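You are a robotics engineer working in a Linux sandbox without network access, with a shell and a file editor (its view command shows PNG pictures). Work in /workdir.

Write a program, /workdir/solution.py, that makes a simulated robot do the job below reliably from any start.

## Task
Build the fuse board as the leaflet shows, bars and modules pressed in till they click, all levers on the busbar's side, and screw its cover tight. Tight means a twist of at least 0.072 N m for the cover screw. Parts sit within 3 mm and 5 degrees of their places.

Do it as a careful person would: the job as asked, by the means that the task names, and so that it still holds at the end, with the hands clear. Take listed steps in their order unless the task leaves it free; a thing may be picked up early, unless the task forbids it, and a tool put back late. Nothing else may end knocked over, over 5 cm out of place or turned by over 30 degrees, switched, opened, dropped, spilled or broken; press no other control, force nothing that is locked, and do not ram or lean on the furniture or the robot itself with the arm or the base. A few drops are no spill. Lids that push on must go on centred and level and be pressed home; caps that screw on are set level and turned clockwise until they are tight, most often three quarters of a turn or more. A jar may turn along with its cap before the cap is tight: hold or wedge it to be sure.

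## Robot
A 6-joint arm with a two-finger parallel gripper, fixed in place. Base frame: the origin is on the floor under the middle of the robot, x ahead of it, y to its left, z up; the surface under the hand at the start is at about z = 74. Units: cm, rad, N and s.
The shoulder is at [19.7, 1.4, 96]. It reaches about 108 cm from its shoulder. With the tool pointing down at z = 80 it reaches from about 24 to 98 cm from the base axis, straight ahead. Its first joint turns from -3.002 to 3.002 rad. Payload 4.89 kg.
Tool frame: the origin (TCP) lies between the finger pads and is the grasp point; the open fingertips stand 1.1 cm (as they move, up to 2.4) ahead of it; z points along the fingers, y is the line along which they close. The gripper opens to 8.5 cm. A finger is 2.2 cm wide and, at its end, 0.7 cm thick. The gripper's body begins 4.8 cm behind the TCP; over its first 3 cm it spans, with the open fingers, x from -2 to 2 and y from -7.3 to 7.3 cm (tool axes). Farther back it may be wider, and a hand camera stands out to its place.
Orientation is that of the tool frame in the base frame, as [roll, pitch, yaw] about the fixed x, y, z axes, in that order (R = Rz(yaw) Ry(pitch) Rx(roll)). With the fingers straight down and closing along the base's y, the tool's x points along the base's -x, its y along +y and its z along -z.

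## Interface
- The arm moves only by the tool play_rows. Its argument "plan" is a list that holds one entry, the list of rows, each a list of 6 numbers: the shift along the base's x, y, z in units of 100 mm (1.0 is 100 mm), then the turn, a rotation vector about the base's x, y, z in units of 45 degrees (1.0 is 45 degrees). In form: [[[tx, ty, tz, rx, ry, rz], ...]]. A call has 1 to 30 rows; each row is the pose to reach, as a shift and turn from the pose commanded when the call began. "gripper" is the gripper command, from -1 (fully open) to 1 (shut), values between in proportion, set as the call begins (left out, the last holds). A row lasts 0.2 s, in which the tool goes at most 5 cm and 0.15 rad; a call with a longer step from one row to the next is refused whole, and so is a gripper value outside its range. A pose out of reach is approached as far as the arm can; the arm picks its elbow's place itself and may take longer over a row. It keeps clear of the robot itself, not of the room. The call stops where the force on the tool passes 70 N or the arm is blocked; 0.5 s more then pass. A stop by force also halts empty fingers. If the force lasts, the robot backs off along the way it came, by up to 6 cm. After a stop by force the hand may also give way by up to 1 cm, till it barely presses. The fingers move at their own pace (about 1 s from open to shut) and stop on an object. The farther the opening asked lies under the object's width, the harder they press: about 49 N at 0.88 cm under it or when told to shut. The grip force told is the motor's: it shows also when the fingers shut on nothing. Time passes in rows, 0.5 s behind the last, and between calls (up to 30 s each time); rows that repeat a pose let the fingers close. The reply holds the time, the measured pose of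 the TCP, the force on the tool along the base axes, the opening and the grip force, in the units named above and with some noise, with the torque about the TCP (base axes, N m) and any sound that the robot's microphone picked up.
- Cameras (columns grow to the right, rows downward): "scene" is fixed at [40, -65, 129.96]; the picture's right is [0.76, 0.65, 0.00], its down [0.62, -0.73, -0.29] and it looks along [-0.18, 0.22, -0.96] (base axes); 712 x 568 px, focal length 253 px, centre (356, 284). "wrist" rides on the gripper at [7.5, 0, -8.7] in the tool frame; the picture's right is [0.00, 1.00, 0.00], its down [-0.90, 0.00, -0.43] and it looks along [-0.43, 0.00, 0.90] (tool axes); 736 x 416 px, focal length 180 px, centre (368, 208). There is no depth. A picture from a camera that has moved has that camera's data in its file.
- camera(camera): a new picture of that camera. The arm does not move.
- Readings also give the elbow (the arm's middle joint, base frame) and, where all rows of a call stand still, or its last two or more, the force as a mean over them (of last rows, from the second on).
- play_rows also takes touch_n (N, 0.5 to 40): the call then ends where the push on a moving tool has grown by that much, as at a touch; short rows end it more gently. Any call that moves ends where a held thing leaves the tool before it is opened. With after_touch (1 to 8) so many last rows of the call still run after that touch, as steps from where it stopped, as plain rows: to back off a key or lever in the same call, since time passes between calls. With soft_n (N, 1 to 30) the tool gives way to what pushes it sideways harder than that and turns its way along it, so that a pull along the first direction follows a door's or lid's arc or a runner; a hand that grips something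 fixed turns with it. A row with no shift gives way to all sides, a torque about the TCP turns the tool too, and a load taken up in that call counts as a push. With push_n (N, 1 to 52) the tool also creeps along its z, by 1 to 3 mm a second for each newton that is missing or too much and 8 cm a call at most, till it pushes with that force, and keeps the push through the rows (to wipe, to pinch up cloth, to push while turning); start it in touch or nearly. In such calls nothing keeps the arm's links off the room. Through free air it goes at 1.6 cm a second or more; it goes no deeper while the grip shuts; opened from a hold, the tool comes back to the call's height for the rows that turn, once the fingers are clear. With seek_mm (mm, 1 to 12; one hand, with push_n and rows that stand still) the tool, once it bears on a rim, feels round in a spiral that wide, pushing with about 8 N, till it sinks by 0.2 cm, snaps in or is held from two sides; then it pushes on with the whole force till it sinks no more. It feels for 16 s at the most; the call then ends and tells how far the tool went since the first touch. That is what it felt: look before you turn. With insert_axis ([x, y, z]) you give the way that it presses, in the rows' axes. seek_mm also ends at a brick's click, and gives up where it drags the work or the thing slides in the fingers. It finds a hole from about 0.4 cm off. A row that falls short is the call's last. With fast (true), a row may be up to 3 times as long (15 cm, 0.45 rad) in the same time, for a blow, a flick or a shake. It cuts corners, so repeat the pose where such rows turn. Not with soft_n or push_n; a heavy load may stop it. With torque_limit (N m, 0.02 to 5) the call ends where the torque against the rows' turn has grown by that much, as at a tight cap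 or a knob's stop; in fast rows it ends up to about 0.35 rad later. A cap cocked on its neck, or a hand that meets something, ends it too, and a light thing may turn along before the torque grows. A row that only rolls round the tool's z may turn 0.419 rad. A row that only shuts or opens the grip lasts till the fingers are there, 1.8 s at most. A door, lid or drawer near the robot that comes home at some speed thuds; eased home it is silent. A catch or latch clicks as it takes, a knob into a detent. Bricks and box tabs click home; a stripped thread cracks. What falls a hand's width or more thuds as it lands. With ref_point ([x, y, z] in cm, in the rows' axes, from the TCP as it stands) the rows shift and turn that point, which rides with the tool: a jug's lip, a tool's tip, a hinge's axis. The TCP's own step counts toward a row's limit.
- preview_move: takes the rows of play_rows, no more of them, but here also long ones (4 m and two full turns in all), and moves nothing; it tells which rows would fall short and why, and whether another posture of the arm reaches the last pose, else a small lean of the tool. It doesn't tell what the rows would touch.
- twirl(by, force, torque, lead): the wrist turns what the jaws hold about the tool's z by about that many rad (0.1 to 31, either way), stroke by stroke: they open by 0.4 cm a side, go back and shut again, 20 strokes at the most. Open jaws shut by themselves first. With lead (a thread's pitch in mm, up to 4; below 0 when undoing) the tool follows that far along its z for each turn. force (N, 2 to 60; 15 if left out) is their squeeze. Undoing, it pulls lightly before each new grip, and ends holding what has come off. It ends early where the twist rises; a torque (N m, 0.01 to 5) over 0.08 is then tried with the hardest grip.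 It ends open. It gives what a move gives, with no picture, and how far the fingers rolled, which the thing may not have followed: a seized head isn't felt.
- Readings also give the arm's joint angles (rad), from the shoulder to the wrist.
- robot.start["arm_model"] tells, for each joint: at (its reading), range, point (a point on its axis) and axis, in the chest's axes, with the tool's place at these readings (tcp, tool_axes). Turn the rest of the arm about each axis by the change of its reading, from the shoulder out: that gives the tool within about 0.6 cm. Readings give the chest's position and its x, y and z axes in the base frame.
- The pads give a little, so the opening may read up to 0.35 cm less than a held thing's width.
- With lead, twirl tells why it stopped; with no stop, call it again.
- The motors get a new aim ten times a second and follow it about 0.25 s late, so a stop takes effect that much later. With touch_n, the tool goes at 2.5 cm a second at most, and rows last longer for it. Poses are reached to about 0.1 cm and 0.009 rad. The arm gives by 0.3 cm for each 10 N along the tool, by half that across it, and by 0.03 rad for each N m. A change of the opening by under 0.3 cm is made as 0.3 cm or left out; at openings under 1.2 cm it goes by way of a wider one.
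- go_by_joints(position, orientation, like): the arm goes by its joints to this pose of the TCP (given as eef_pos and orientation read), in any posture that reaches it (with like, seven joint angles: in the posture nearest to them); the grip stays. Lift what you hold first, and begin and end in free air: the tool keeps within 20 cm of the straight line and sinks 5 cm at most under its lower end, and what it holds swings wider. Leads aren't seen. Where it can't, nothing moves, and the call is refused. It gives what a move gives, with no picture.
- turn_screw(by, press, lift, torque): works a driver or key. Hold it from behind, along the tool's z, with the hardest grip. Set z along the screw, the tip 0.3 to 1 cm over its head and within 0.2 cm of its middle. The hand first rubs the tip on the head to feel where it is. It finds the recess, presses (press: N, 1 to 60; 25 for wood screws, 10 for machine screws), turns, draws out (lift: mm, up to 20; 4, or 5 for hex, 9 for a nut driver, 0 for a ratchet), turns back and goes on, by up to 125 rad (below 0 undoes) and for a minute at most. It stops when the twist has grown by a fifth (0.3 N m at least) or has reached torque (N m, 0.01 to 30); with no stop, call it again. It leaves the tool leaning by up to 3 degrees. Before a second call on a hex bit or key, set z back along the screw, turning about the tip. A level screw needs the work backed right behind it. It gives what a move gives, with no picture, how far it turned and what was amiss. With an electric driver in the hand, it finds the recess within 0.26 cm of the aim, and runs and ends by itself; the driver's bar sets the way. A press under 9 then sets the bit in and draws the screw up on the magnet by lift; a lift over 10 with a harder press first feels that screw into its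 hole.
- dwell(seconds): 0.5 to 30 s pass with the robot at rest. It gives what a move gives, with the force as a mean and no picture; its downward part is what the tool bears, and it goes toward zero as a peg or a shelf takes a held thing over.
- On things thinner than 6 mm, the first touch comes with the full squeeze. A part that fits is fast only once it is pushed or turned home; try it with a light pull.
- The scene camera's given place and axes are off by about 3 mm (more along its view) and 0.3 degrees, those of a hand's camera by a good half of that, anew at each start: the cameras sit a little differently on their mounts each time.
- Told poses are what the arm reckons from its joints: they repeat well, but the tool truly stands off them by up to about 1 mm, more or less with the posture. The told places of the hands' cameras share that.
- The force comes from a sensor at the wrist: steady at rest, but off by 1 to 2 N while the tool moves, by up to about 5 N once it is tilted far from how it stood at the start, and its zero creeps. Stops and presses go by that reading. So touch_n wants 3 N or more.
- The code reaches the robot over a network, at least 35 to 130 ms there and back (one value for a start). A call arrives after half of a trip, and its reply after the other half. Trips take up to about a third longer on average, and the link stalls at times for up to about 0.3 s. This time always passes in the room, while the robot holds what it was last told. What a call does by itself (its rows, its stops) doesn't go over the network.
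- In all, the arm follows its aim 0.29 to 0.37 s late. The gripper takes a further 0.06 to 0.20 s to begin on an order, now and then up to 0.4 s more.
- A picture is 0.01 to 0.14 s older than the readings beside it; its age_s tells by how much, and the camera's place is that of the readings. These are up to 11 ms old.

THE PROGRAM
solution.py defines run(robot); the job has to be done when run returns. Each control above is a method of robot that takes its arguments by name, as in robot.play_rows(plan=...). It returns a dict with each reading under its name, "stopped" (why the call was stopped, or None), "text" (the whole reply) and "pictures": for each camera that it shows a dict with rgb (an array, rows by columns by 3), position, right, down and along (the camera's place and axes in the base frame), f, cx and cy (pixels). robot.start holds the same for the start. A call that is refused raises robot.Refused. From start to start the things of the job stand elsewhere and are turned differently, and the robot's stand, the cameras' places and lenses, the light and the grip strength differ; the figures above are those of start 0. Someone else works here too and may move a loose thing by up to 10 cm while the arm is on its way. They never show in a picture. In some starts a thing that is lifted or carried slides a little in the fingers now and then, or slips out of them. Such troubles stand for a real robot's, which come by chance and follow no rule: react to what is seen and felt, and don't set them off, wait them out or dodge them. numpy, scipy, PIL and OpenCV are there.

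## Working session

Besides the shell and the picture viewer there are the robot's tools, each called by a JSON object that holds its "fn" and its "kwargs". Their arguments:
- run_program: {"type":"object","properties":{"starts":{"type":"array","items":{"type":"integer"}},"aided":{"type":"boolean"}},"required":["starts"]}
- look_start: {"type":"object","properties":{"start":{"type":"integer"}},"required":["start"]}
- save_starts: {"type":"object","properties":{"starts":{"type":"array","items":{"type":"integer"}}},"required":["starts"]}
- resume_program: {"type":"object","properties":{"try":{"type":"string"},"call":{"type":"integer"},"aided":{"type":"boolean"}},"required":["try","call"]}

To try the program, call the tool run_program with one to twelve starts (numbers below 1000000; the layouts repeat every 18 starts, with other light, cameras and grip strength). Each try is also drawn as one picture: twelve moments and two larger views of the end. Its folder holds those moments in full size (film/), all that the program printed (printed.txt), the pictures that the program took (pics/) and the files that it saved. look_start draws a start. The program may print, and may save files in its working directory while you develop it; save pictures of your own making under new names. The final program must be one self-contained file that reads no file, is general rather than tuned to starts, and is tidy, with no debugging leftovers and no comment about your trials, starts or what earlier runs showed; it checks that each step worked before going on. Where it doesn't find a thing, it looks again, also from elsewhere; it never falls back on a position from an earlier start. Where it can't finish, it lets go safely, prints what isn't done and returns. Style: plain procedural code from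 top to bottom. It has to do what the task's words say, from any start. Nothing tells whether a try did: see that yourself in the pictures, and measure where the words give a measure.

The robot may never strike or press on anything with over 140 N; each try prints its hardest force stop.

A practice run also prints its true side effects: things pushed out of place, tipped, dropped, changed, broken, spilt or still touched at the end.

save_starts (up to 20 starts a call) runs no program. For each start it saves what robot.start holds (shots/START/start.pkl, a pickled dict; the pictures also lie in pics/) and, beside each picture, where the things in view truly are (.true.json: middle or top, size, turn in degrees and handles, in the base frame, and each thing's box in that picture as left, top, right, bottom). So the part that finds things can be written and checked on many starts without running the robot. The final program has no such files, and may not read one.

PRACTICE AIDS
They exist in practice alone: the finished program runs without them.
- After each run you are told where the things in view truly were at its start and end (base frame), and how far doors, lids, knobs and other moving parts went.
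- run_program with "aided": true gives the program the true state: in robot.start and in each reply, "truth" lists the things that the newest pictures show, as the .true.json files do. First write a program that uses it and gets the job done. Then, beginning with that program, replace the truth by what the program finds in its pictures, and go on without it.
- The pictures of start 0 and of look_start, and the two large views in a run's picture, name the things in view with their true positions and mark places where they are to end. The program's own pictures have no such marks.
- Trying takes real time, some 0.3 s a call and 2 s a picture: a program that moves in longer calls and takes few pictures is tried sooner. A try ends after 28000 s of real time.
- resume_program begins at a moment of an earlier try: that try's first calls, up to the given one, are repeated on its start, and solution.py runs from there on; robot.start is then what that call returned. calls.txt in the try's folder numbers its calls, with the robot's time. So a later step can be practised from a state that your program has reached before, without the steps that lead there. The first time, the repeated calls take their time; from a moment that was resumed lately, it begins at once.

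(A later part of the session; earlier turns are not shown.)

```bash
cd /workdir && cat src/e_world.py
```

```text
# ---------------------------------------------------------------- finding things

STOCK = [(CASE, 1), (COVER, 1), (LEAFLET, 1), (DRIVER, 1), (MAIN_SWITCH, 1), (LEAKAGE_SWITCH, 1), (EARTH_BAR, 1), (NEUTRAL_BAR, 1),
         (GREEN_BREAKER, 2), (BLUE_BREAKER, 2), (ORANGE_BREAKER, 2), (BUSBAR, 1), (BLANK, 1), (ENTRY, 2), (SCREW_STAND, 1), (SCREW, 2)]


def obstacles(*but):
    """The room that the things on the bench take, but for those named."""
    return np.vstack([NO_BOXES] + [moved(t.pose, t.kind.bulk) for t in world.things if t not in (arm.held, *world.gone, *but)])


def free_level():
    """The height over which there is nothing but the leaflet."""
    boxes = obstacles(*[t for t in world.things if t.kind is LEAFLET])
    return max([world.bench + world.headroom, *(boxes[:, 2] + extent(boxes)[:, 2] + 1.5)])


def middle_of(thing):
    return apply(thing.pose, thing.kind.middle)


def astray(thing):
    """Whether a thing lies otherwise than in one of its rests on the bench."""
    return not any((abs(raised(thing.pose, -world.bench) - rest)[2] < (0.01, 0.01, 0.01, 0.1)).all() for rest in thing.kind.rests)


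def look(camera="wrist"):
    world.view = view_of(camera, arm.robot.camera(camera=camera)["pictures"][camera])
    return world.view


def vantage(place, away, lean, side, roll):
    """The tool pose whose camera is so far from the place, leaning from over it to a side counted from the robot's."""
    return (pose(place=place) @ spin(2, heading(arm.base - place) + side) @ spin(1, lean) @ spin(2, roll - side)
            @ tool_down((0, 0, 0), 0) @ shift(*(-CAMERA - (0, 0, away))))


def look_from(choices):
    """A view from the first of these tool poses that is free; None if there is none."""
    boxes, outline = obstacles(), grasping_outline()
    for T in choices:
        high = hover(T)
        if reachable(T) and reachable(high) and gap(np.vstack([moved(T, outline), moved(high, outline), arm_outline(T)]), boxes) > 1.5:
            travel(T)
            return look()
    return None


def look_at(place, away, rolls=(0, 60, -60, 120, -120)):
    """A view of a place from as straight above as may be; after a trouble, from a little aside."""
    side, least = (world.dice.uniform(-90, 90), 9) if world.whim else (0, 0)
    return look_from(vantage(place, away + more, lean, side * (lean == least), roll)
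                     for lean in (least, 12, 24, 36) for more in (0, 5) for roll in rolls)


def bench_outline(views):
    """The rectangle of the bench's size with the most wood just inside its front and side edges, and the least just outside them."""
    length, depth, half, fits = 120, 70, 130, []
    wood = np.sqrt(plan_view(views, WARMTH, np.r_[arm.base[:2] - half, world.bench], (2 * half, 2 * half), 1.0))
    for yaw in np.arange(-100, 100, 0.5):
        frame = spin(2, yaw) @ shift(15, -half)
        turned = cv2.warpAffine(wood, (shift(half, half) @ frame)[:2, [0, 1, 3]], (100, 2 * half), flags=cv2.WARP_INVERSE_MAP | cv2.INTER_LINEAR)
        front, side = (cv2.boxFilter(cv2.Sobel(turned, -1, *way, ksize=5), -1, size, anchor=(0, 0), normalize=False)
                       for way, size in (((1, 0), (1, length)), ((0, 1), (30, 1))))
        score = (front + side)[:-length] - side[length:]
        y, x = np.unravel_index(score.argmax(), score.shape)
        fits.append((score.max(), pose(place=arm.base) @ frame @ shift(x, y)))
    corners = apply(max(fits, key=lambda f: f[0])[1], [(0, 0, 0), (depth, 0, 0), (depth, length, 0), (0, length, 0)])
    return np.float32(corners[:, :2])


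def bench_bounds(margin):
    """Two corners that span the bench, as far as the arm reaches, and a margin."""
    return np.maximum(world.outline.min(0), arm.base[:2] - 108) - margin, np.minimum(world.outline.max(0), arm.base[:2] + 108) + margin


def sweep(radius, away=34):
    """Looks down on the bench from places along an arc about the robot."""
    places = [np.r_[arm.base[:2] + radius * spin(2, a)[:2, 0], world.bench] for a in np.arange(-90, 90, np.degrees(away * 0.62 / radius))]
    places = [p for p in places if cv2.pointPolygonTest(world.outline, tuple(p[:2]), True) > -6]
    if places and np.linalg.norm(places[-1] - arm.at[:3, 3]) < np.linalg.norm(places[0] - arm.at[:3, 3]):
        places.reverse()
    world.views += filter(None, [look_at(place, away) for place in places])


def find(kind, views, low, high, others, count=1):
    """Up to so many poses at which the views show a thing of this kind, each with its score, the best first."""
    rated, found = [], []
    for rest in kind.rests:
        for T in search(kind, rest, views, low, high, 4 + 3 * count, others):
            sharpest = sorted(views, key=lambda v: -sample(v.weight, project(v, apply(T, [kind.middle])))[0, 0])[:12 if kind is LEAFLET else 4]
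            T, share = register(kind, T, sharpest, others, 2.5 * kind.grain)
            if repeats(kind, T) and share > 0.25:
                T, share = fit(kind, best_along(kind, T, sharpest[0], others), sharpest, others, reaches=[1.5])
            if kind is ENTRY and T[2, 2] < 0.5:
                T = right_way_up(T, sharpest, others)
            rated.append((share * likeness(kind, T, views, others), T))
    for score, T in sorted(rated, key=lambda r: -r[0]):
        if len(found) < count and score > 0.05 and gap(moved(T, kind.bulk), others) > -0.3:
            found.append((score, T))
            others = np.vstack([others, moved(T, kind.bulk)])
    return found


def take_stock(stock):
    """Adds the things of these kinds that the survey's views show."""
    for kind, count in stock:
        for score, T in find(kind, world.views, *bench_bounds(3), obstacles(), count):
            world.things += [Record(kind=kind, pose=T, score=score)] * bool(score > 0.15 or kind.radius < 15)


def calibrate(case):
    """Finds how the hand's camera sits on its mount, and the bench's height, from views of the case all round."""
    place = middle_of(case)
    views = [look_from(vantage(place, 24 + more, lean, side, roll + turn) for more in (0, 6) for turn in (0, 25, -25))
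             for lean, side, roll in ((0, 0, 0), (30, 0, 80), (28, -90, 140), (28, 90, -80), (15, 0, -140))]
    views = [view for view in views if view]
    found = find(CASE, views, place[:2] - 14, place[:2] + 14, NO_BOXES) if len(views) > 1 else []
    if not found:
        raise Trouble("the case was not seen well enough")
    T, reaches = align(CASE, found[0][1], views, NO_BOXES, 0.5), (4, 3, 2, 1.5, 1.5, 1.5)
    T, _ = fit(CASE, T, views, freedom=np.eye(6)[[0, 1, 2, 5]], reaches=reaches, mount=True)
    if abs(T[2, 3] - world.bench) > 0.3:
        world.bench = T[2, 3]
    T[2, 3] = world.bench
    case.pose, _ = fit(CASE, T, views, reaches=reaches[2:], mount=True)


def survey():
    """Looks the bench over, and lists what is on it."""
    for radius in (56, 42, 68):
        world.outline = bench_outline(world.views)
        sweep(radius)
        world.things = []
        take_stock(STOCK[:3])
        if {CASE, LEAFLET} <= {thing.kind for thing in world.things}:
            break
    else:
        raise Trouble("the case and the leaflet were not found")
    world.case = world.things[0]
    calibrate(world.case)
    sweep(82)
    world.outline = bench_outline(world.views)
    world.things = [world.case]
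    take_stock(STOCK[1:])
    if not any(thing.kind is LEAFLET for thing in world.things):
        raise Trouble("the leaflet was not found")
    world.headroom = 12.0
    for thing in world.things:
        doubtful = thing.kind is SCREW or thing.kind.grasps and thing.score < 0.3
        if doubtful and not confirm(thing, thing.pose) and not seek(thing, world.views):
            forget(thing)
    for kind, count in STOCK:
        missing = count - sum(thing.kind is kind for thing in world.things) if kind.grasps else 0
        world.things += filter(seek_everywhere, [Record(kind=kind, pose=UPRIGHT) for _ in range(missing)])
    world.views = []


def refit(thing, view, slack=0.5):
    """Corrects a thing's pose from one view. Returns whether the view bore it out. Long, thin things keep their place lengthwise."""
    if thing.kind is SCREW:
        return sample(view.shades[STEEL], project(view, apply(thing.pose, np.outer([-1.1, -0.8, -0.5, -0.2, 0], UP)))).mean() > 100
    T, share = register(thing.kind, thing.pose, [view], np.vstack([obstacles(thing), moved(arm.at, arm.load)]), slack)
    if share > 0.36:
        lengthwise = (repeats(thing.kind, T), False, thing.kind is DRIVER)
        thing.pose = T @ shift(*(inverse(T) @ thing.pose)[:3, 3] * lengthwise)
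    return share > 0.36


def confirm(thing, T):
    """Looks closely at where a thing is thought to rest. Returns whether it does."""
    kind, place = thing.kind, apply(T, thing.kind.middle)
    view, least = look_at(place, 15 + kind.radius), 0.15 if kind in (CASE, EARTH_BAR, NEUTRAL_BAR, DRIVER) else 0.33
    if view and kind is SCREW:
        T = screw_in(view, place, obstacles(thing))
    else:
        found = find(kind, [view], place[:2] - 3, place[:2] + 3, obstacles(thing)) if view else []
        T = found[0][1] if found and found[0][0] > least else None
    if T is not None:
        thing.pose = T
    return T is not None


def seek(thing, views, place=np.zeros(3), around_it=300):
    """Looks closely at the likeliest spots that the views show for a thing, till it is found."""
    low, high = np.clip([place[:2] - around_it, place[:2] + around_it], *bench_bounds(3))
    count = 8 if thing.kind is SCREW and around_it > 30 else 4
    return (low < high - 2).all() and any(confirm(thing, T) for _, T in find(thing.kind, views, low, high, obstacles(thing), count))


def seek_nearby(thing):
    place = np.r_[middle_of(thing)[:2], world.bench]
    views = list(filter(None, [look_at(place, 32, rolls) for rolls in ((-70, -30, 0), (70, 30, 0))]))
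    mark_gone(views, place)
    return seek(thing, views, place, 16)


def seek_everywhere(thing):
    for away, radii in ((34, (56, 82)), (24, (48, 62, 76, 90))):
        world.views = [look("scene")]
        for radius in radii:
            sweep(radius, away)
        if seek(thing, world.views):
            return True
    return False


def locate(thing):
    """Makes sure of a thing's pose by a close look. If it isn't there, looks around it, then all over the bench."""
    if thing is world.case:
        view = look_at(thing.pose[:3, 3], 32)
        found = view and refit(thing, view, 1.0) or seek_nearby(thing) or seek_everywhere(thing)
    else:
        found = not astray(thing) and thing not in world.gone and confirm(thing, thing.pose) or find_again(thing)
    if not found:
        raise Trouble(f"the {thing.kind.name} was not found")


def forget(thing):
    world.things, world.gone = ([t for t in things if t is not thing] for things in (world.things, world.gone))


def mark_gone(views, place):
    """Notes the loose things near a place that the views show to have left their spots."""
    for thing in world.things:
        kind, others = thing.kind, obstacles(thing)
        if kind.grasps and kind is not SCREW and thing is not arm.held and np.linalg.norm(middle_of(thing) - place) < 18 + kind.radius:
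            clear = [view for view in views if in_sight(view, apply(thing.pose, kind.points), others).mean() > 0.75]
            if clear and fit(kind, thing.pose, clear, others)[1] < 0.22:
                world.gone.append(thing)


def find_the_gone():
    """Finds anew the things that have left their spots."""
    for _ in world.things:
        if world.gone:
            find_again(world.gone[0])


def thing_of(kind):
    """The loose thing of a kind to take next: one that lies astray, else the nearest. If none is known, looks for one."""
    if not any(thing.kind is kind for thing in world.things):
        locate(Record(kind=kind, pose=raised(world.case.pose, 10)))
    return min((t for t in world.things if t.kind is kind), key=lambda t: (not astray(t), np.linalg.norm(middle_of(t) - arm.base)))
```

```bash
cd /workdir && cat src/ee_stray.py
```

```text
# ---------------------------------------------------------------- finding things that have fallen

QUARTER_TURNS = Rotation.create_group("O").as_matrix()
SIGHT_LINES = np.array([unit(v) for v in np.indices((8, 8, 8)).reshape(3, -1).T - 3.5 if abs(v).max() > 3])
LOOKS_LIKE = {PALE: [PLAIN], STEEL: [PLAIN, STEEL], BRASS: [BRASS, WOOD, YELLOW, PLAIN], ORANGE: [ORANGE, RED]}
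TONES = np.float32([[1, 0, 0.33], [-1, -1, 0.33], [0, 1, 0.33]])


def skin_of(kind, count=120):
    """Points on a thing's faces and on its edges, and how much each counts when the thing is seen along each of the sight lines."""
    rounded, dice = kind in (SCREW, DRIVER), world.dice
    boxes = kind.bulk if rounded else kind.boxes[kind.boxes[:, 3:6].min(1) > 0.05]
    areas = np.repeat(boxes[:, 3:6].prod(1, keepdims=True) / boxes[:, 3:6], 2)
    faces = dice.choice(len(areas), 30 * count, p=areas / areas.sum())
    normals = AXES[faces // 2 % 3] * (faces % 2 * 2 - 1)[:, None]
    points = boxes[faces // 6, :3] + boxes[faces // 6, 3:6] * np.where(normals, normals, dice.uniform(-1, 1, normals.shape))
    bare = ~(abs((points + 0.01 * normals)[:, None] - boxes[:, :3]) < boxes[:, 3:6]).all(2).any(1)
    apart = np.linalg.norm(np.maximum(abs(points[:, None] - kind.boxes[:, :3]) - kind.boxes[:, 3:6] - 0.01, 0), axis=2)
    colours = kind.colours[::-1][apart[:, ::-1].argmin(1)]
    chance = bare / np.sqrt(np.bincount(colours)[colours])
    on, along = dice.choice(len(points), count, False, chance / chance.sum()), dice.permutation(len(kind.points))[:count]
    points, normals = np.vstack([points[on], kind.points[along]]), normals[on]
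    shown = np.array([np.isinf(first_hit(points, np.tile(sight, (len(points), 1)), boxes, -0.03)[0]) for sight in SIGHT_LINES])
    if rounded:
        shown[:, count:] = True
        points[:, :2] *= abs(points[:, :2]).max(1, keepdims=True) / np.linalg.norm(points[:, :2], axis=1, keepdims=True)
    counts = shown * np.c_[np.maximum(SIGHT_LINES @ normals.T, 0) * 4, np.full((len(SIGHT_LINES), len(along)), count / len(along) / (1 + rounded))]
    return Record(points=np.float32(points - kind.middle), colours=colours[on], axes=kind.ways[along].argmax(1), counts=np.float32(counts / count))


def depth_in(view, others):
    """For each pixel, how far off the bench and the known things are, and whether it is the bare bench that should show."""
    rows, columns = view.weight.shape
    eye, ways = eye_of(view)[:3, 3], rays(view, np.arange(0.5, columns, 2), np.arange(0.5, rows, 2)[:, None])
    depth, low = (eye[2] - world.bench) / np.maximum(-ways[..., 2], 0.01), arm.base[:2] - 150
    bare = sample(cv2.erode(footprints([world.outline], low, (300, 300), 1.0), None), (eye + depth[..., None] * ways)[..., :2] - low)
    for box in np.vstack([others, view.robot]):
        corners = apply(inverse(eye_of(view)), corners_of(box[None])[0])
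        if corners[:, 2].max() > 1:
            pixels = (view.f * corners[:, :2] / np.maximum(corners[:, 2:], 0.5) + view.centre) / 2
            (left, top), (right, bottom) = np.int32(np.clip([pixels.min(0), pixels.max(0) + 2], 0, depth.shape[::-1]))
            part = np.s_[top:bottom, left:right]
            far = first_hit(eye, ways[part].reshape(-1, 3), box[None])[0].reshape(depth[part].shape)
            depth[part] = np.minimum(depth[part], far)
            bare[part] &= np.isinf(far)
    depth, bare = (cv2.resize(image, (columns, rows), interpolation=cv2.INTER_NEAREST) for image in (np.float32(depth), cv2.erode(bare, None)))
    return np.pad(np.where(view.weight > 0, depth, -np.inf)[1:-1, 1:-1], 1, constant_values=-np.inf), bare


def edges_in(tones):
    """The strength of the edges in a picture, for each of eight directions."""
    across, down = (cv2.Sobel(tones, -1, *way) / 8 for way in ((1, 0), (0, 1)))
    xx, yy, xy = ((a * b).sum(2) for a, b in ((across, across), (down, down), (across, down)))
    strength, slant = np.sqrt(xx + yy), np.arctan2(2 * xy, xx - yy) / 2 + np.pi / 2
    return [strength * ramp(np.cos(2 * (slant - k * np.pi / 8)), 0.5, 0.85) for k in range(8)]


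def clues_in(view, others, before=None):
    """What a view shows that isn't one of the known things, as areas and as edges. On the bare bench that is all but wood;
    elsewhere it is what has changed since an earlier view of the case, where a soft shadow counts for little."""
    depth, bare = depth_in(view, others)
    tones = np.log(cv2.GaussianBlur(view.rgb, (0, 0), 0.6) + 12) @ TONES
    news, edges = np.where(bare, view.shades[NOT_WOOD] / np.float32(255), bool(before)), edges_in(tones)
    if before:
        lens = np.array([[view.f, 0, view.centre[0]], [0, view.f, view.centre[1]], [0, 0, 1]])
        now, then = (lens @ (inverse(eye_of(v)) @ raised(T, 5))[:3, [0, 1, 3]] for v, T in ((view, world.case.pose), (before, before.case)))
        old = cv2.warpPerspective(before.rgb, now @ np.linalg.inv(then), bare.shape[::-1], borderMode=cv2.BORDER_REPLICATE)
        old = np.log(cv2.GaussianBlur(old * np.median((view.rgb + 1) / (old + 1)), (0, 0), 0.6) + 12) @ TONES
        more, less = tones - cv2.dilate(old, None), cv2.erode(old, None) - tones
        edges = [edge - cv2.dilate(known, None) for edge, known in zip(edges, edges_in(old))]
        change = np.maximum.reduce([ramp(np.maximum(more, less)[..., :2].max(2), 0.05, 0.2), ramp(more[..., 2], 0.03, 0.15), ramp(less[..., 2], 0.08, 0.8)])
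        news = news * change
    near = cv2.dilate(news, None, iterations=2) if not before else 1
    return Record(view=view, depth=depth, news=news, edges=[near * ramp(edge, 0.008, 0.04) for edge in edges])


def pixels_of(view, seen):
    """Row and column of points given in the camera's frame; those outside the picture go to its rim."""
    rows, columns = view.weight.shape
    scale = np.float32(view.f) / np.maximum(seen[..., 2], 1)
    return (np.clip(np.int32(seen[..., 1] * scale + np.float32(view.centre[1] + 0.5)), 0, rows - 1),
            np.clip(np.int32(seen[..., 0] * scale + np.float32(view.centre[0] + 0.5)), 0, columns - 1))


def cast_votes(clue, skin, blur):
    """Sets out how much each pixel speaks for a face of each colour, and for an edge in each direction."""
    clue.votes = np.zeros((UNSEEN + 8, *clue.news.shape), np.float32)
    for colour in set(skin.colours):
        shades = [clue.view.shades[c] for c in LOOKS_LIKE.get(colour, [colour])]
        unnoticed = 0.4 if colour in (PALE, PLAIN) else 0.2
        clue.votes[colour] = (0.15 + 0.85 * np.max(shades, 0) / 255) * (unnoticed + (1 - unnoticed) * clue.news) - 0.5
    for k, edge in enumerate(clue.edges):
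        clue.votes[UNSEEN + k] = 2.5 * np.minimum(cv2.GaussianBlur(edge, (0, 0), blur) * (1 + 0.4 * blur), 1) - 0.5


def merit(skin, turns, places, clues, filled):
    """For many poses of a thing at once, how much of its faces and edges the views bear out,
    less what would stick in known things, and less if nothing is under it."""
    turns, places = np.float32(turns), np.float32(places)
    points = skin.points @ turns.transpose(0, 2, 1) + places[:, None]
    cells = np.clip(np.int32((points - filled.low) / filled.grain), 0, np.int32(filled.cells.shape) - 1)
    inside, borne = (filled.cells[cells[..., 0], cells[..., 1], np.maximum(cells[..., 2] - down, 0)] for down in (0, 3))
    total = -6.0 * inside.mean(1) - 0.12 * ~borne.any(1)
    for clue in clues:
        eye = np.float32(eye_of(clue.view))
        seen, middle, axes = (points - eye[:3, 3]) @ eye[:3, :3], (places - eye[:3, 3]) @ eye[:3, :3], eye[:3, :3].T @ turns
        ways = axes[:, :2] - middle[:, :2, None] / middle[:, 2:, None] * axes[:, 2:]
        slants = UNSEEN + np.int32(np.arctan2(ways[:, 1], ways[:, 0]) / np.pi * 8 + 8.5) % 8
        layers = np.hstack([np.tile(skin.colours, (len(turns), 1)), slants[:, skin.axes]])
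        at, counts = pixels_of(clue.view, seen), skin.counts[(((eye[:3, 3] - places)[:, None] @ turns)[:, 0] @ SIGHT_LINES.T).argmax(1)]
        total += (counts * (seen[..., 2] < clue.depth[at] + 0.2) * clue.votes[(layers, *at)]).sum(1) / len(clues)
    return total


def filled_cells(others, low, high, grain=0.2):
    """A grid between two corners that tells where the bench and the known things are."""
    cells = np.zeros(np.int32((high - low) / grain), bool)
    cells[:, :, :int((world.bench - low[2]) / grain)] = True
    for box, reach in zip(others, extent(others)):
        first, last = np.clip(np.int32((box[:3] + [-reach, reach + grain] - low) / grain), 0, cells.shape)
        spots = np.moveaxis(np.indices(last - first), 0, -1) * grain + low + (first + 0.5) * grain
        cells[first[0]:last[0], first[1]:last[1], first[2]:last[2]] |= (abs((spots - box[:3]) @ box[6:].reshape(3, 3)) < box[3:6] - 0.1).all(3)
    return Record(cells=cells, low=np.float32(low), grain=grain)


def likely_places(kind, clues, low, high, count):
    """Places between two corners, drawn by how clearly the views agree that something new is there."""
    places, total, seen_by = world.dice.uniform(low, high, (200000, 3)), 0, 1.0
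    for clue in clues:
        seen = apply(inverse(eye_of(clue.view)), places)
        at = pixels_of(clue.view, seen)
        open_to_view = (seen[:, 2] > 1) & (seen[:, 2] < clue.depth[at])
        news = cv2.GaussianBlur(clue.news, (0, 0), min(0.25 * kind.radius, 1.2) * clue.view.f / 25)
        total, seen_by = total + open_to_view * (np.log(0.05 + news[at]) + 3), seen_by + open_to_view
    chance = np.exp(5 * total / seen_by)
    return places[world.dice.choice(len(places), count, p=chance / chance.sum())]


def levelled(kind, turns):
    """The turns, those of a round thing rolled so that its y lies level."""
    if kind not in (SCREW, DRIVER):
        return turns
    y = np.cross(UP + 1e-4, turns[..., 2])
    y /= np.linalg.norm(y, axis=-1, keepdims=True)
    return np.stack([np.cross(y, turns[..., 2]), y, turns[..., 2]], -1)


def any_pose(kind, guess, clues, low, high, others):
    """The pose between two corners, turned any way, that suits the clues best, and its score.
    Many poses are bettered by ever smaller random steps; some start from straight under the guess."""
    dice, skin, views = world.dice, skin_of(kind), [clue.view for clue in clues]
    filled = filled_cells(others, low - (kind.radius, kind.radius, 0.6), high + kind.radius)
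    turns, places = Rotation.random(8000, random_state=dice).as_matrix(), likely_places(kind, clues, low, high, 8000)
    turns[:2000], places[:2000, :2] = guess[:3, :3], apply(guess, kind.middle)[:2] + dice.normal(0, 0.7, (2000, 2))
    places[:2000, 2] = dice.uniform(low[2], high[2], 2000)
    for count, rounds, size, blur in ((8000, 2, 1.0, 5), (2500, 8, 0.8, 4), (700, 25, 0.5, 3), (250, 50, 0.3, 2), (80, 60, 0.15, 1)):
        for clue in clues:
            cast_votes(clue, skin, blur)
        turns = levelled(kind, turns)
        scores = merit(skin, turns, places, clues, filled)
        best = np.argsort(-scores)[:count]
        turns, places, scores = turns[best], places[best], scores[best]
        if count < 1000:
            turns[-72:], places[-72:], scores[-72:] = np.tile(turns[0] @ QUARTER_TURNS, (3, 1, 1)), places[0], -np.inf
        for _ in range(rounds):
            steps = dice.normal(0, size, (count, 6)) * dice.random((count, 1)) * (dice.random((count, 6)) < 0.6)
            new_turns = levelled(kind, turns @ rotation_matrix(steps[:, 3:] * min(0.7, 4 / kind.radius)))
            new_places = np.clip(places + 0.3 * min(kind.radius, 6) * (turns @ steps[:, :3, None])[..., 0], low, high)
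            new_scores = merit(skin, new_turns, new_places, clues, filled)
            better = new_scores > scores
            turns[better], places[better], scores[better] = new_turns[better], new_places[better], new_scores[better]
    rated, tried = [], []
    for k in np.argsort(-scores):
        T = pose(turns[k], places[k]) @ pose(place=-kind.middle)
        if len(tried) < 8 and all(degrees_between(T, S) > 5 or distance(T, S) > 0.4 for S in tried):
            tried.append(T)
            T, share = (T, 0.5) if kind in (SCREW, DRIVER) else fit(kind, T, views, others, np.eye(6), (3.5, 2.5, 1.5, 1.5))
            rated.append((merit(skin, T[None, :3, :3], apply(T, [kind.middle]), clues, filled)[0], share, T))
    score, share, T = max(rated, key=lambda r: r[0] + r[1])
    return right_way_up(T, views, others) if kind is ENTRY else T, score * share


def views_round(place, away=30):
    """Views of a place from four sides."""
    views = [look_from(vantage(place, away + more, lean, side, roll + turn) @ shift(away / 10)
                       for lean in (20, 10) for more in (0, 5) for turn in (0, 40, -40))
             for side, roll in ((45, 45), (-135, 45), (135, -45), (-45, -45))]
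    return [view for view in views if view]


def refit_case(views):
    """Corrects the case's pose from views of it. Returns whether they bore it out."""
    T, share = register(world.case.kind, world.case.pose, views, obstacles(world.case), 1.0)
    if share > 0.25:
        world.case.pose = T
    return share > 0.25


def picture_case():
    """Keeps views of the case as it is now, to tell later what has fallen into it."""
    set_opening(FULL_OPENING)
    views = views_round(world.case.pose[:3, 3])
    if not refit_case(views):
        locate(world.case)
        views = views_round(world.case.pose[:3, 3])
    for view in views:
        view.case = world.case.pose
    world.album = views


def is_twin(kind, T, views):
    """Whether the views show a module at T with the lever of another kind of the same shape."""
    points = apply(T, [(x, -0.96, 7.4) for x in (-0.4, 0, 0.4)])
    for twins in ({MAIN_SWITCH: RED, LEAKAGE_SWITCH: YELLOW}, {ORANGE_BREAKER: ORANGE, BLUE_BREAKER: BLUE, GREEN_BREAKER: GREEN}):
        if kind in twins:
            shades = {k: sum(sample(view.shades[colour], project(view, points)).mean() for view in views) for k, colour in twins.items()}
            return max(shades.values()) > shades[kind] + 80
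    return False


def seek_any_pose(thing, clues, low, high, least):
    """Looks for a thing, however it lies, between two corners of the bench. Returns whether it was found."""
    kind, others = thing.kind, obstacles(thing)
    for _ in range(4):
        T, score = any_pose(kind, thing.pose, clues, np.r_[low, world.bench], np.r_[high, world.bench + 12], others)
        if score <= least:
            break
        if is_twin(kind, T, [clue.view for clue in clues]):
            others = np.vstack([others, moved(T, kind.bulk)])
            continue
        thing.pose = T
        for rest in kind.rests:
            as_high = abs(middle_of(thing)[2] - world.bench - apply(rest, kind.middle)[2]) < 0.5
            if as_high and (kind is SCREW or np.allclose(abs(T[2, :3]), abs(rest[2, :3]), atol=0.14)):
                confirm(thing, T)
                break
        return True
    return False


def seek_in_case(thing, least=0.13):
    """Takes the kept views of the case once more, and looks for the thing in what has changed."""
    case = world.case
    set_opening(FULL_OPENING)
    for _ in range(2):
        known = case.pose
        pairs = [(look_from([known @ inverse(before.case) @ before.tool]), before) for before in world.album]
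        pairs = [pair for pair in pairs if pair[0]]
        if not refit_case([view for view, _ in pairs]):
            confirm(case, known) or seek_nearby(case)
        if distance(known, case.pose) < 0.3 and degrees_between(known, case.pose) < 1:
            break
    clues = [clues_in(view, obstacles(thing), before) for view, before in pairs]
    return bool(clues) and seek_any_pose(thing, clues, case.pose[:2, 3] - 22, case.pose[:2, 3] + 22, least)


def seek_on_bench(thing, place, least=0.13):
    """Looks from all sides for a thing that lies near a place in any way."""
    views = views_round(np.r_[place[:2], world.bench])
    mark_gone(views, np.r_[place[:2], world.bench])
    clues = [clues_in(view, obstacles(thing)) for view in views]
    return bool(clues) and seek_any_pose(thing, clues, place[:2] - 16, place[:2] + 16, least)


def seek_odd_spots(thing):
    """Looks closely at the spots where the last views of the whole bench show something that is not known."""
    clues, (low, high) = [clues_in(view, obstacles(thing)) for view in world.views[1:]], bench_bounds(0)
    places = likely_places(thing.kind, clues, np.r_[low, world.bench], np.r_[high, world.bench + 4], 400)
    for _ in range(4):
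        if len(places):
            near = np.linalg.norm(places - places[:, None], axis=2) < 6
            place = places[near[near.sum(1).argmax()]].mean(0)
            if seek_on_bench(thing, place):
                return True
            places = places[np.linalg.norm(places - place, axis=1) > 14]
    return False


def find_again(thing):
    """Looks ever more widely for a thing that is not where it was. It stays off the list of things if it isn't found."""
    forget(thing)
    place = middle_of(thing)
    by_case = (abs(apply(inverse(world.case.pose), place)[:2]) < (20, 17)).all()
    found = (by_case and seek_in_case(thing) or seek_nearby(thing) or seek_on_bench(thing, place) or not by_case and seek_in_case(thing)
             or seek_everywhere(thing) or seek_odd_spots(thing) or seek_in_case(thing, 0.05))
    world.things, world.views = world.things + [thing] * bool(found), []
    return found
```

```bash
cd /workdir && cat src/f_plan.py src/g_moves.py
```

```text
# ---------------------------------------------------------------- choosing grasps and places

TRANSFER_COST = 3.0
DRIVER_LEAN = 31


def add_grasp(kind, T, width, cost, final, lean, grope=False):
    """Lists a tool pose in the thing's frame as a grasp, with the rests in which it keeps the hand off the bench."""
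    opening = min(width + 1.6, FULL_OPENING)
    if gap(moved(T, hand(opening)), kind.bulk) < 0.05:
        return
    rests = [-(rest @ T)[2, 2] > np.cos(np.radians(lean + 0.5))
             and all(lowest(moved(rest @ T, hand(w)[:2])) > 0 and lowest(moved(rest @ T, hand(w)[2:])) > 0.25 for w in (width, opening))
             and lowest(moved(rest @ T, hand(width)[2:7])) > 0.8 for rest in kind.rests]
    if any(rests):
        kind.grasps.append(Record(pose=T, width=width, cost=cost, final=final, rests=rests, grope=grope))


def add_grasps(kind, axis, width, centre, angles=range(0, 360, 15), floor=None, cost=0.0, final=False, lean=66):
    """Grasps that close along one of the thing's axes on the centre, coming from the angles given about that axis.
    The fingertips stop short of the bench in each rest, and of the floor, a height on the thing."""
    for angle in angles:
        back = spin(axis, angle)[:3, 1 if axis == 2 else 2]
        limits = [(rest[2, :3], 0.15 - rest[2, 3]) for rest in kind.rests if rest[2, :3] @ back > 0.3] + [(UP, floor)] * bool(floor)
        for y in (AXES[axis], -AXES[axis]):
            x, tip = np.cross(back, y), centre - 0.9 * back
            for up, level in limits:
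                tip = tip + up * max(0, level + PAD * abs(x @ up) - tip @ up)
            T = pose(np.column_stack([x, y, -back]), tip + back * fingertip(width))
            add_grasp(kind, T, width, cost + final * abs(angle) / 15, final, lean)


def list_grasps():
    """All the ways in which each kind of thing may be held. The final ones are those that can fit it."""
    for kind in (MAIN_SWITCH, LEAKAGE_SWITCH, ORANGE_BREAKER, BLUE_BREAKER, GREEN_BREAKER, BLANK):
        width = 2 * kind.bulk[0, 3]
        for aside in (0,) if width > 2 else (-0.5, 0.5) if kind is BLANK else (-0.5,):
            add_grasps(kind, 1, 4.44, (aside, 0, 5.9), [0], 5.0, final=True)
        add_grasps(kind, 1, 4.44, (0, 0, 4.0 if kind is BLANK else 5.6), floor=None if kind is BLANK else 4.85)
        add_grasps(kind, 0, width, (0, 0, 4.5))
        for end in (-3.5, 3.5) * (kind is not BLANK):
            add_grasps(kind, 2, 4.68, (0, end + np.sign(end) * 0.3, 2.34), cost=1.0)
    add_grasps(BLANK, 2, 6.47, (0, 0, 3.715), cost=1.0)
    for kind in (EARTH_BAR, NEUTRAL_BAR):
        add_grasps(kind, 1, 0.9, (0, 0, 2.45), [0], 1.55, final=True)
        add_grasps(kind, 0, 8.0, (0, 0, 0.9), cost=0.5)
        add_grasps(kind, 1, 1.2, (0, 0, 0.9))
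        for along in (-2.5, 0, 2.5):
            add_grasps(kind, 2, 2.4, (along, 0, 1.2), cost=0.2 * abs(along))
    add_grasps(BUSBAR, 1, 1.2, (0, 0, 1.6), [0], 0.75, final=True, lean=90)
    for along in (-4.5, 0.9, 4.5):
        add_grasps(BUSBAR, 1, 1.2, (along, 0, 0.9), cost=0.2 * abs(along))
        add_grasps(BUSBAR, 2, 2.6, (along, 0, 1.3), cost=0.2 * abs(along))
    add_grasps(ENTRY, 1, 1.38, (0, 0, 2.5), [0], 1.6, final=True)
    add_grasps(ENTRY, 1, 1.38, (0, 0, 1.9))
    add_grasps(ENTRY, 0, 4.6, (0, 0, 1.7))
    add_grasps(COVER, 1, 6.62, (0, 0, 2.0), range(-45, 46, 15), 1.3, final=True)
    add_grasps(DRIVER, 1, 3.26, (0, 0, 15.0), range(-135, -44, 15))
    add_grasps(DRIVER, 1, 3.26, (0, 0, 16.7), [-DRIVER_LEAN], final=True)
    lying = SCREW.rests[0]
    for lean, turn in [(61, 180), (64, 180)] + [(lean, turn) for lean in (0, 30, -30, 45) for turn in (0, 180)]:
        corner = shift(lying[0, 3] + 0.05 * (lean > 50), 0, 0.04) @ spin(2, turn) @ spin(1, -lean) @ spin(0, 180)
        T = inverse(lying) @ corner @ shift(PAD * np.sign(lean), 0, -fingertip(0.8))
        add_grasp(SCREW, T, 0.8, abs(lean - 64) / 4 * (lean > 50), lean > 50, 66, grope=True)


def spots_for(thing, shun):
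    """The roomiest free places on the bench, away from a point to shun if there is one, and a cost for each."""
    low, size = arm.base[:2] - (20, 100), (120, 200)
    x, y = np.meshgrid(np.arange(size[0]) + low[0], np.arange(size[1]) + low[1])
    room = distance_transform_edt(footprints(corners_of(obstacles(thing)), low, size, 1.0) == 0)
    inside, radius = distance_transform_edt(footprints([world.outline], low, size, 1.0)), np.hypot(x - arm.base[0], y - arm.base[1])
    cost = 0.15 * np.maximum(12 - room, 0) + 0.15 * np.maximum(12 - inside, 0) + 0.03 * abs(radius - 66)
    cost[(room < 2.5) | (inside < 5) | (radius > 90)] = np.inf
    if shun is not None:
        cost[np.hypot(x - shun[0], y - shun[1]) < 18] = np.inf
    spots = []
    while len(spots) < 24 and np.isfinite(cost.min()):
        best = np.unravel_index(cost.argmin(), cost.shape)
        spots.append((shift(x[best], y[best], world.bench), cost[best]))
        cost[np.hypot(x - x[best], y - y[best]) < 5.5] = np.inf
    return spots


def rest_of(thing):
    return int(np.argmax([rest[2, :3] @ thing.pose[2, :3] for rest in thing.kind.rests]))


def room_for_hand(T, width, others):
    """The clearance of the hand and arm at T, and the opening that the fingers have room for."""
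    links = np.vstack([arm_outline(T), arm_outline(above(T, hand(width), world.bench + world.headroom))])
    room = min(gap(moved(T, hand(width)), others), gap(links, others) - 1, lowest(links) - world.bench - 1)
    for opening in np.minimum(width + np.array([1.6, 0.9, 0.6 if width < 1 else 0.9]), FULL_OPENING):
        opened = gap(moved(T, hand(opening)), others)
        if opened > 0.5:
            break
    return min(room, opened), opening


def room_for_thing(kind, T, others):
    boxes = moved(T, kind.bulk)
    return min(gap(boxes, others), *[cv2.pointPolygonTest(world.outline, tuple(p), True) - 1 for p in boxes[:, :2]])


def plan(thing, goals=(), fitting=False, shun=None, without=None):
    """The first transfer of the cheapest way to bring a thing to one of the goals, setting it down and taking it anew as needed.
    Without goals, any free place away from the point to shun will do. Gives None if there is no way."""
    kind, others = thing.kind, obstacles(thing, without)
    usable, final = np.array([g.rests for g in kind.grasps]).T, np.array([g.final for g in kind.grasps])
    rows = [(thing.pose, usable[rest_of(thing)], 0.0)] + [(T, final if fitting else usable[0], 0.0) for T in goals]
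    rows += [(spot @ spin(2, yaw) @ rest, usable[k], price) for spot, price in spots_for(thing, shun)
             for k, rest in enumerate(kind.rests) for yaw in range(0, 360, 15) if goals or k == rest_of(thing)]
    places, allowed, prices = map(np.array, zip(*rows))
    tools = places[:, None] @ np.array([g.pose for g in kind.grasps])
    lifted = tools.copy()
    lifted[..., 2, 3] += np.maximum(world.bench + world.headroom + 1 - places[:, 2:3, 3], 4)
    cost = strain(tools) + prices[:, None] / 2 + [g.cost for g in kind.grasps] + world.whim * world.dice.random(allowed.shape)
    cost[~(allowed & reachable(tools) & reachable(lifted))] = np.inf
    ends, openings = np.arange(1, 1 + len(goals) if goals else len(places)), {}
    while True:
        to_go = np.full(len(places), np.inf)
        to_go[ends] = 0
        for _ in range(4):
            holding = (cost + to_go[:, None]).min(0)
            to_go = np.minimum(to_go, (cost + holding).min(1) + TRANSFER_COST)
        if np.isinf(to_go[0]):
            return None
        path, place = [], 0
        while to_go[place] > 0:
            grasp = (cost[place] + holding).argmin()
            path += [(place, grasp), (place := (cost[:, grasp] + to_go).argmin(), grasp)]
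        unchecked = [pair for pair in path if pair not in openings]
        if not unchecked:
            return Record(grasp=kind.grasps[path[0][1]], opening=openings[path[0]], place=places[path[1][0]],
                                   release=openings[path[1]], last=len(path) == 2)
        for place, grasp in unchecked:
            room, openings[place, grasp] = room_for_hand(tools[place, grasp], kind.grasps[grasp].width, others)
            if fitting and place in ends:
                cost[place, grasp] += np.inf if room < 0.1 else 0
            else:
                cost[place, grasp] += np.inf if room < 0.3 else 1.2 * max(0, 1.5 - room)
            if place > len(goals) and room_for_thing(kind, places[place], others) < 1.5:
                cost[place] = np.inf


def pinches(thing):
    """The tool poses whose pads would meet two opposite faces of a thing as it lies, each with a cost and the thing's width there."""
    boxes, middle, grain = moved(thing.pose, thing.kind.bulk), middle_of(thing), 0.2
    line_up, found = np.arange(-thing.kind.radius - 2, thing.kind.radius + 3.6, grain), []
    for y in thing.pose[:3, :3].T[abs(thing.pose[2, :3]) < 0.8]:
        for angle in range(-60, 61, 15):
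            back = rotation_matrix(y * np.radians(angle)) @ unit(UP - y[2] * y)
            plane = middle + line_up[:, None, None] * np.cross(back, y) + line_up[:, None] * back
            faces = [40 - first_hit((plane + 40 * way).reshape(-1, 3), np.tile(-way, (plane.size // 3, 1)), boxes)[0] for way in (y, -y)]
            faces = sliding_window_view(np.reshape(faces, (2, *plane.shape[:2])), (11, 18), (1, 2))[:, ::2, ::2]
            reach = faces.max((3, 4))
            area = (faces > reach[..., None, None] - 0.1).all(0).sum((2, 3)) * grain ** 2
            for i, j in np.argwhere((area > 0.2) & (reach.sum(0) < 8.1)):
                width, tip = reach[:, i, j].sum(), plane[2 * i + 5, 2 * j] - grain / 2 * back + y * (reach[0, i, j] - reach[1, i, j]) / 2
                cost = 1 / area[i, j] + 0.25 * np.linalg.norm((tip + back - middle)[:2])
                found += [(cost, width, pose(np.column_stack([np.cross(back, way), way, -back]), tip + fingertip(width) * back)) for way in (y, -y)]
    return found


def way_in(T):
    """The steepest direction in the plane of the pads."""
    return unit(UP - T[2, 1] * T[:3, 1])


def room_to_pinch(thing, T, width, others):
    """The clearance of the hand on its way in to a pinch, and the opening that suits it best."""
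    body, rooms = moved(thing.pose, thing.kind.bulk), []
    for spare in np.minimum((1.8, 1.1, 0.7, 0.45), FULL_OPENING - width):
        room = min(spare / 2, lowest(moved(T, hand(width))) - world.bench + 0.2, gap(moved(T, hand(width)), others, 1.0))
        for far in (0, 1.5, 3):
            outline = moved(shift(*far * way_in(T)) @ T, hand(width + spare))
            room = min(room, gap(outline, others, 1.0), gap(outline, body, 1.0) + 0.1) if room > -0.1 else room
        rooms.append((room, width + spare))
    return max(rooms)


def ways_to_lay(thing, T, opening):
    """The rests in which a thing held by the tool pose T can be laid on the bench; if there is none, the way it lies now."""
    kind, outline = thing.kind, moved(inverse(thing.pose) @ T, hand(opening))
    rests = [rest for rest in kind.rests if (rest @ inverse(thing.pose) @ T)[2, 2] < -0.4
             and lowest(moved(rest, outline[:2])) > -0.3 and lowest(moved(rest, outline[2:])) > 0.2]
    as_it_is = pose(thing.pose[:3, :3]) @ pose(place=-kind.middle)
    return rests or [raised(as_it_is, -lowest(moved(as_it_is, np.vstack([kind.bulk, outline]))))], bool(rests)


def place_to_lay(thing, T, opening):
    """A free place on the bench for a thing held by the tool pose T; None if there is none."""
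    grasp, others = inverse(thing.pose) @ T, obstacles(thing)
    choices = [(price, spot @ spin(2, yaw) @ rest) for rest in ways_to_lay(thing, T, opening)[0]
               for spot, price in spots_for(thing, None) for yaw in range(0, 360, 30)]
    for _, place in sorted(choices, key=lambda c: c[0] + strain(c[1] @ grasp)):
        if reachable(place @ grasp) and reachable(raised(place @ grasp, world.headroom + 1)):
            if room_for_thing(thing.kind, place, others) > 2 and room_for_hand(place @ grasp, opening, others)[0] > 0.5:
                return place
    return None


def reachable_from_above(T):
    return reachable(T) and reachable(raised(T, max(4, world.bench + world.headroom + 3 - T[2, 3])))


def best_pinch(thing, others):
    """The best way to take a thing as it lies, with its cost, which is infinite if there is no way."""
    best = Record(cost=np.inf)
    choices = [(cost + strain(T) + world.whim * world.dice.random(), round(width, 2), T) for cost, width, T in pinches(thing)]
    for cost, width, T in sorted(choices, key=lambda c: c[0]):
        if cost < best.cost and gap(moved(T, pads(width + 0.4)), others, 0.1) > -0.05 and reachable_from_above(T):
            cost += 2.0 * (not ways_to_lay(thing, T, width)[1])
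            if cost < best.cost and gap(arm_outline(T), others) > 1:
                room, opening = room_to_pinch(thing, T, width, others)
                cost += 8 * max(0, 0.5 - room)
                if room > -0.05 and cost < best.cost:
                    best = Record(cost=cost, tool=T, width=width, opening=opening)
    return best


def plan_nudge(thing):
    """A tool pose that sets the shut fingertips on a thing, the shift that drags it to where it is best taken, and the cost of taking it there."""
    body, others, choices = moved(thing.pose, thing.kind.bulk), obstacles(thing), [Record(cost=np.inf)]
    top = middle_of(thing) + 20 * UP
    top -= min(first_hit(top, -UP[None], body)[0][0], 20) * UP
    tools = [pose(place=top) @ spin(2, side) @ spin(1, lean) @ tool_down(fingertip(0) * UP, turn)
             for lean in (0, 20, 40) for side in range(0, 360 if lean else 1, 45) for turn in range(0, 360, 15)]
    tools = sorted(filter(reachable_from_above, tools), key=strain)
    for side in range(0, 360, 45):
        steps = [shift(*far * spin(2, heading(world.case.pose[:3, 0]) + side)[:2, 0]) for far in (0, 1, 2, 3, 4)]
        steps = list(takewhile(lambda S: gap(moved(raised(S, 0.15), body), others) > min(0, gap(body, others)) - 0.1, steps))
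        for T in tools if len(steps) > 1 else []:
            if all(gap(np.vstack([moved(S @ T, hand(0)), arm_outline(S @ T)]), others) > 0.1 for S in steps):
                after = Record(kind=thing.kind, pose=steps[-1] @ thing.pose)
                choices.append(Record(cost=min(best_pinch(after, others).cost, 30 - len(steps) + 4 * world.dice.random()), tool=T, way=steps[-1]))
                break
    return min(choices, key=lambda choice: choice.cost)


# ---------------------------------------------------------------- picking up and setting down

def hold(thing, grip):
    """Notes what the hand holds, if anything, and its pose in the tool frame."""
    arm.held, arm.grip, arm.slipped = thing, grip, False
    arm.load = moved(grip, thing.kind.bulk) if thing else NO_BOXES


def height_over(T):
    return arm.at[2, 3] - T[2, 3]


def squeeze(kind, width):
    """Closes the fingers on a thing as hard as carrying it needs; long things need the most. Returns whether they met anything."""
    step = 0.9 if kind.radius > 7 else 0.4
    for opening in np.arange(width - step, -step, -step):
        set_opening(opening, 3)
        if arm.reply["grip_force"] > 15:
            break
    return arm.opening > 0.2


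def pick(thing, grasp, opening):
    """Takes a thing off the bench, after a last look at it."""
    arm.heard = ""
    set_opening(FULL_OPENING)
    travel(hover(thing.pose @ grasp.pose))
    expected = thing.pose
    if not refit(thing, look()) or distance(expected, thing.pose) > 0.6:
        raise Trouble(f"the {thing.kind.name} is no longer where it was seen")
    T = thing.pose @ grasp.pose
    set_opening(opening)
    settle(raised(T, height_over(T)))
    if not feel(raised(T, 1.8)):
        settle(raised(T, 1.8))
        if not feel(raised(T, 0.4 * grasp.grope), 4, 0.2) and grasp.grope and feel(raised(T, -0.4), 3, 0.05):
            glide(raised(arm.aim, 0.06))
    if abs(height_over(T)) > 0.35:
        raise Trouble(f"the fingers did not get down beside the {thing.kind.name}")
    x, _, z = np.zeros(3) if grasp.grope else apply(inverse(arm.at), T[:3, 3])
    if not squeeze(thing.kind, grasp.width) or not -0.45 < arm.opening - grasp.width < 0.3:
        set_opening(opening, 2)
        raise Trouble(f"the fingers missed the {thing.kind.name}")
    hold(thing, shift(x, 0, z) @ inverse(grasp.pose))
    if thing.kind is DRIVER and world.home is None:
        world.home = thing.pose
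    arm.width, arm.back = arm.opening, Record(place=thing.pose, release=opening, grip=arm.grip)
    glide(raised(arm.aim, 2), 0.5)
    check_hold()


def still_held():
    return arm.held is not None and not arm.slipped and arm.opening > 0.8 * arm.width - 0.2 and arm.reply["grip_force"] > 2


def check_hold():
    if not still_held():
        raise Trouble(f"the {arm.held.kind.name} slipped out of the fingers")


def check_grip(view):
    """Corrects the pose of the held thing in the fingers. A slide is taken for true only if it suits the view much better."""
    check_hold()
    kind, twists = arm.held.kind, np.kron(np.eye(2), arm.at[:3, :3].T)
    if kind in (SCREW, DRIVER):
        return
    T, share = fit(kind, arm.at @ arm.grip, [view], freedom=twists[:2])
    slid, better = fit(kind, align(kind, T, [view], NO_BOXES, 1.0, twists[::2]), [view], freedom=twists[[0, 1, 2, 4]])
    if max(share, better - 0.1) > 0.4:
        hold(arm.held, inverse(arm.at) @ (slid if better > share + 0.2 else T))


def let_go(opening):
    """Takes the load off the fingers, opens them and lifts the hand clear."""
    arm.held.pose = arm.at @ arm.grip
    hold(None, None)
    play([arm.aim] * 2)
    set_opening(opening, 3)
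    glide(raised(arm.aim, 2), 0.5)
    glide(hover(arm.aim))


def put(place, opening, anyway=False):
    """Sets the held thing down on the bench."""
    thing = arm.held
    travel(hover(place @ inverse(arm.grip)))
    check_grip(look())
    T = place @ inverse(arm.grip)
    settle(raised(T, height_over(T)))
    touched = feel(raised(T, 0.8)) or feel(raised(T, -0.6), 3, 0.08)
    check_hold()
    if "out of reach" in arm.reply["text"] or not (anyway or touched and height_over(T) < 0.8):
        raise Trouble(f"the {thing.kind.name} did not come down on the bench")
    glide(raised(arm.aim, 0.05))
    let_go(opening)
    thing.pose = shift(*(thing.pose - place)[:2, 3]) @ place


def set_back():
    """Puts the held thing down where it was taken from."""
    glide(hover(arm.aim), 1.0)
    if arm.held.kind is DRIVER and degrees_between(arm.grip, arm.back.grip) > 5:
        locate(world.case)
        swivel(DRIVER_LEAN)
    put(arm.back.place, arm.back.release, anyway=True)


def pinch(thing, grasp):
    """Grips a thing where it lies, and notes a free place to set it down."""
    T, place = grasp.tool, place_to_lay(thing, grasp.tool, grasp.opening)
    if place is None:
        raise Trouble(f"there is no free place for the {thing.kind.name}")
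    start = shift(*3 * way_in(T)) @ T
    set_opening(grasp.opening)
    travel(hover(start))
    settle(raised(start, height_over(start)))
    if not feel(start):
        settle(start)
        if feel(shift(*-(0.8 if thing.kind is SCREW else 0.2) * way_in(T)) @ T, 3, 0.1):
            glide(raised(arm.aim, 0.06))
    if height_over(T) > 0.7:
        raise Trouble(f"the fingers did not get down beside the {thing.kind.name}")
    if not squeeze(thing.kind, grasp.width):
        set_opening(grasp.opening, 2)
        raise Trouble(f"the fingers missed the {thing.kind.name}")
    hold(thing, inverse(arm.at) @ thing.pose)
    arm.width, arm.back = arm.opening, Record(place=place, release=grasp.opening, grip=arm.grip)


def nudge(thing, drag):
    """Drags a thing a little way with the fingertips, out of a spot where it is hard to take."""
    if np.isinf(drag.cost):
        raise Trouble(f"there is no way to take the {thing.kind.name}")
    set_opening(0)
    travel(raised(drag.tool, 3))
    if feel(raised(drag.tool, -1), 3, 0.1):
        feel(drag.way @ arm.aim, 10, 0.2)
    glide(raised(arm.aim, 2), 0.5)
    glide(hover(arm.aim))
    thing.pose = raised(drag.way @ thing.pose, 0.15)


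def rescue(thing):
    """Brings a thing that the usual grasps can't take to a free place, or at least to a better one."""
    grasp = best_pinch(thing, obstacles(thing))
    doubt = grasp.cost + 30 * (world.whim * world.dice.random() > 0.6)
    if doubt > 8 and (drag := plan_nudge(thing)).cost + 3 <= doubt:
        nudge(thing, drag)
        return
    pinch(thing, grasp)
    glide(raised(arm.aim, 0.2))
    if feel(raised(arm.aim, 3), 10 if thing.kind is COVER else 7, 0.2):
        glide(thing.pose @ inverse(arm.grip), 0.3)
        let_go(grasp.opening)
        raise Trouble(f"the {thing.kind.name} is stuck")
    set_back()


def recover():
    """Gets the hand empty and clear after a trouble, and looks for what has slipped out of it."""
    for _ in range(3):
        try:
            if still_held():
                set_back()
        except Trouble as trouble:
            print(f"Trouble: {trouble}.")
    lost = arm.held
    if still_held():
        feel(raised(arm.at, -30))
    if lost:
        let_go(arm.width + 1.0)
    glide(hover(arm.aim), 1.0)
    if lost:
        find_again(lost)
    find_the_gone()


def make_room(thing, goals, fitting):
    """Moves a loose part that alone keeps a thing from being taken. Returns whether there was one."""
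    place = middle_of(thing)
    parts = [t for t in world.things if t is not thing and t.kind.grasps and t.kind is not DRIVER and not astray(t)]
    for part in sorted(parts, key=lambda t: np.linalg.norm(middle_of(t) - place))[:6]:
        if plan(thing, goals, fitting, without=part):
            locate(part)
            transfer = plan(part, shun=place)
            if transfer:
                pick(part, transfer.grasp, transfer.opening)
                put(transfer.place, transfer.release)
                locate(part)
                return True
    return False


def fetch(thing, goals, fitting):
    """Takes a thing up with a grasp that brings it to one of the goals, turning it over on the way as needed."""
    for _ in range(9):
        locate(thing)
        mark_gone([world.view], middle_of(thing))
        find_the_gone()
        transfer = not astray(thing) and plan(thing, goals, fitting)
        if not transfer:
            if astray(thing) or not make_room(thing, goals, fitting):
                rescue(thing)
            continue
        pick(thing, transfer.grasp, transfer.opening)
        if transfer.last:
            return transfer
        put(transfer.place, transfer.release)
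    raise Trouble(f"the {thing.kind.name} could not be turned the right way")
```

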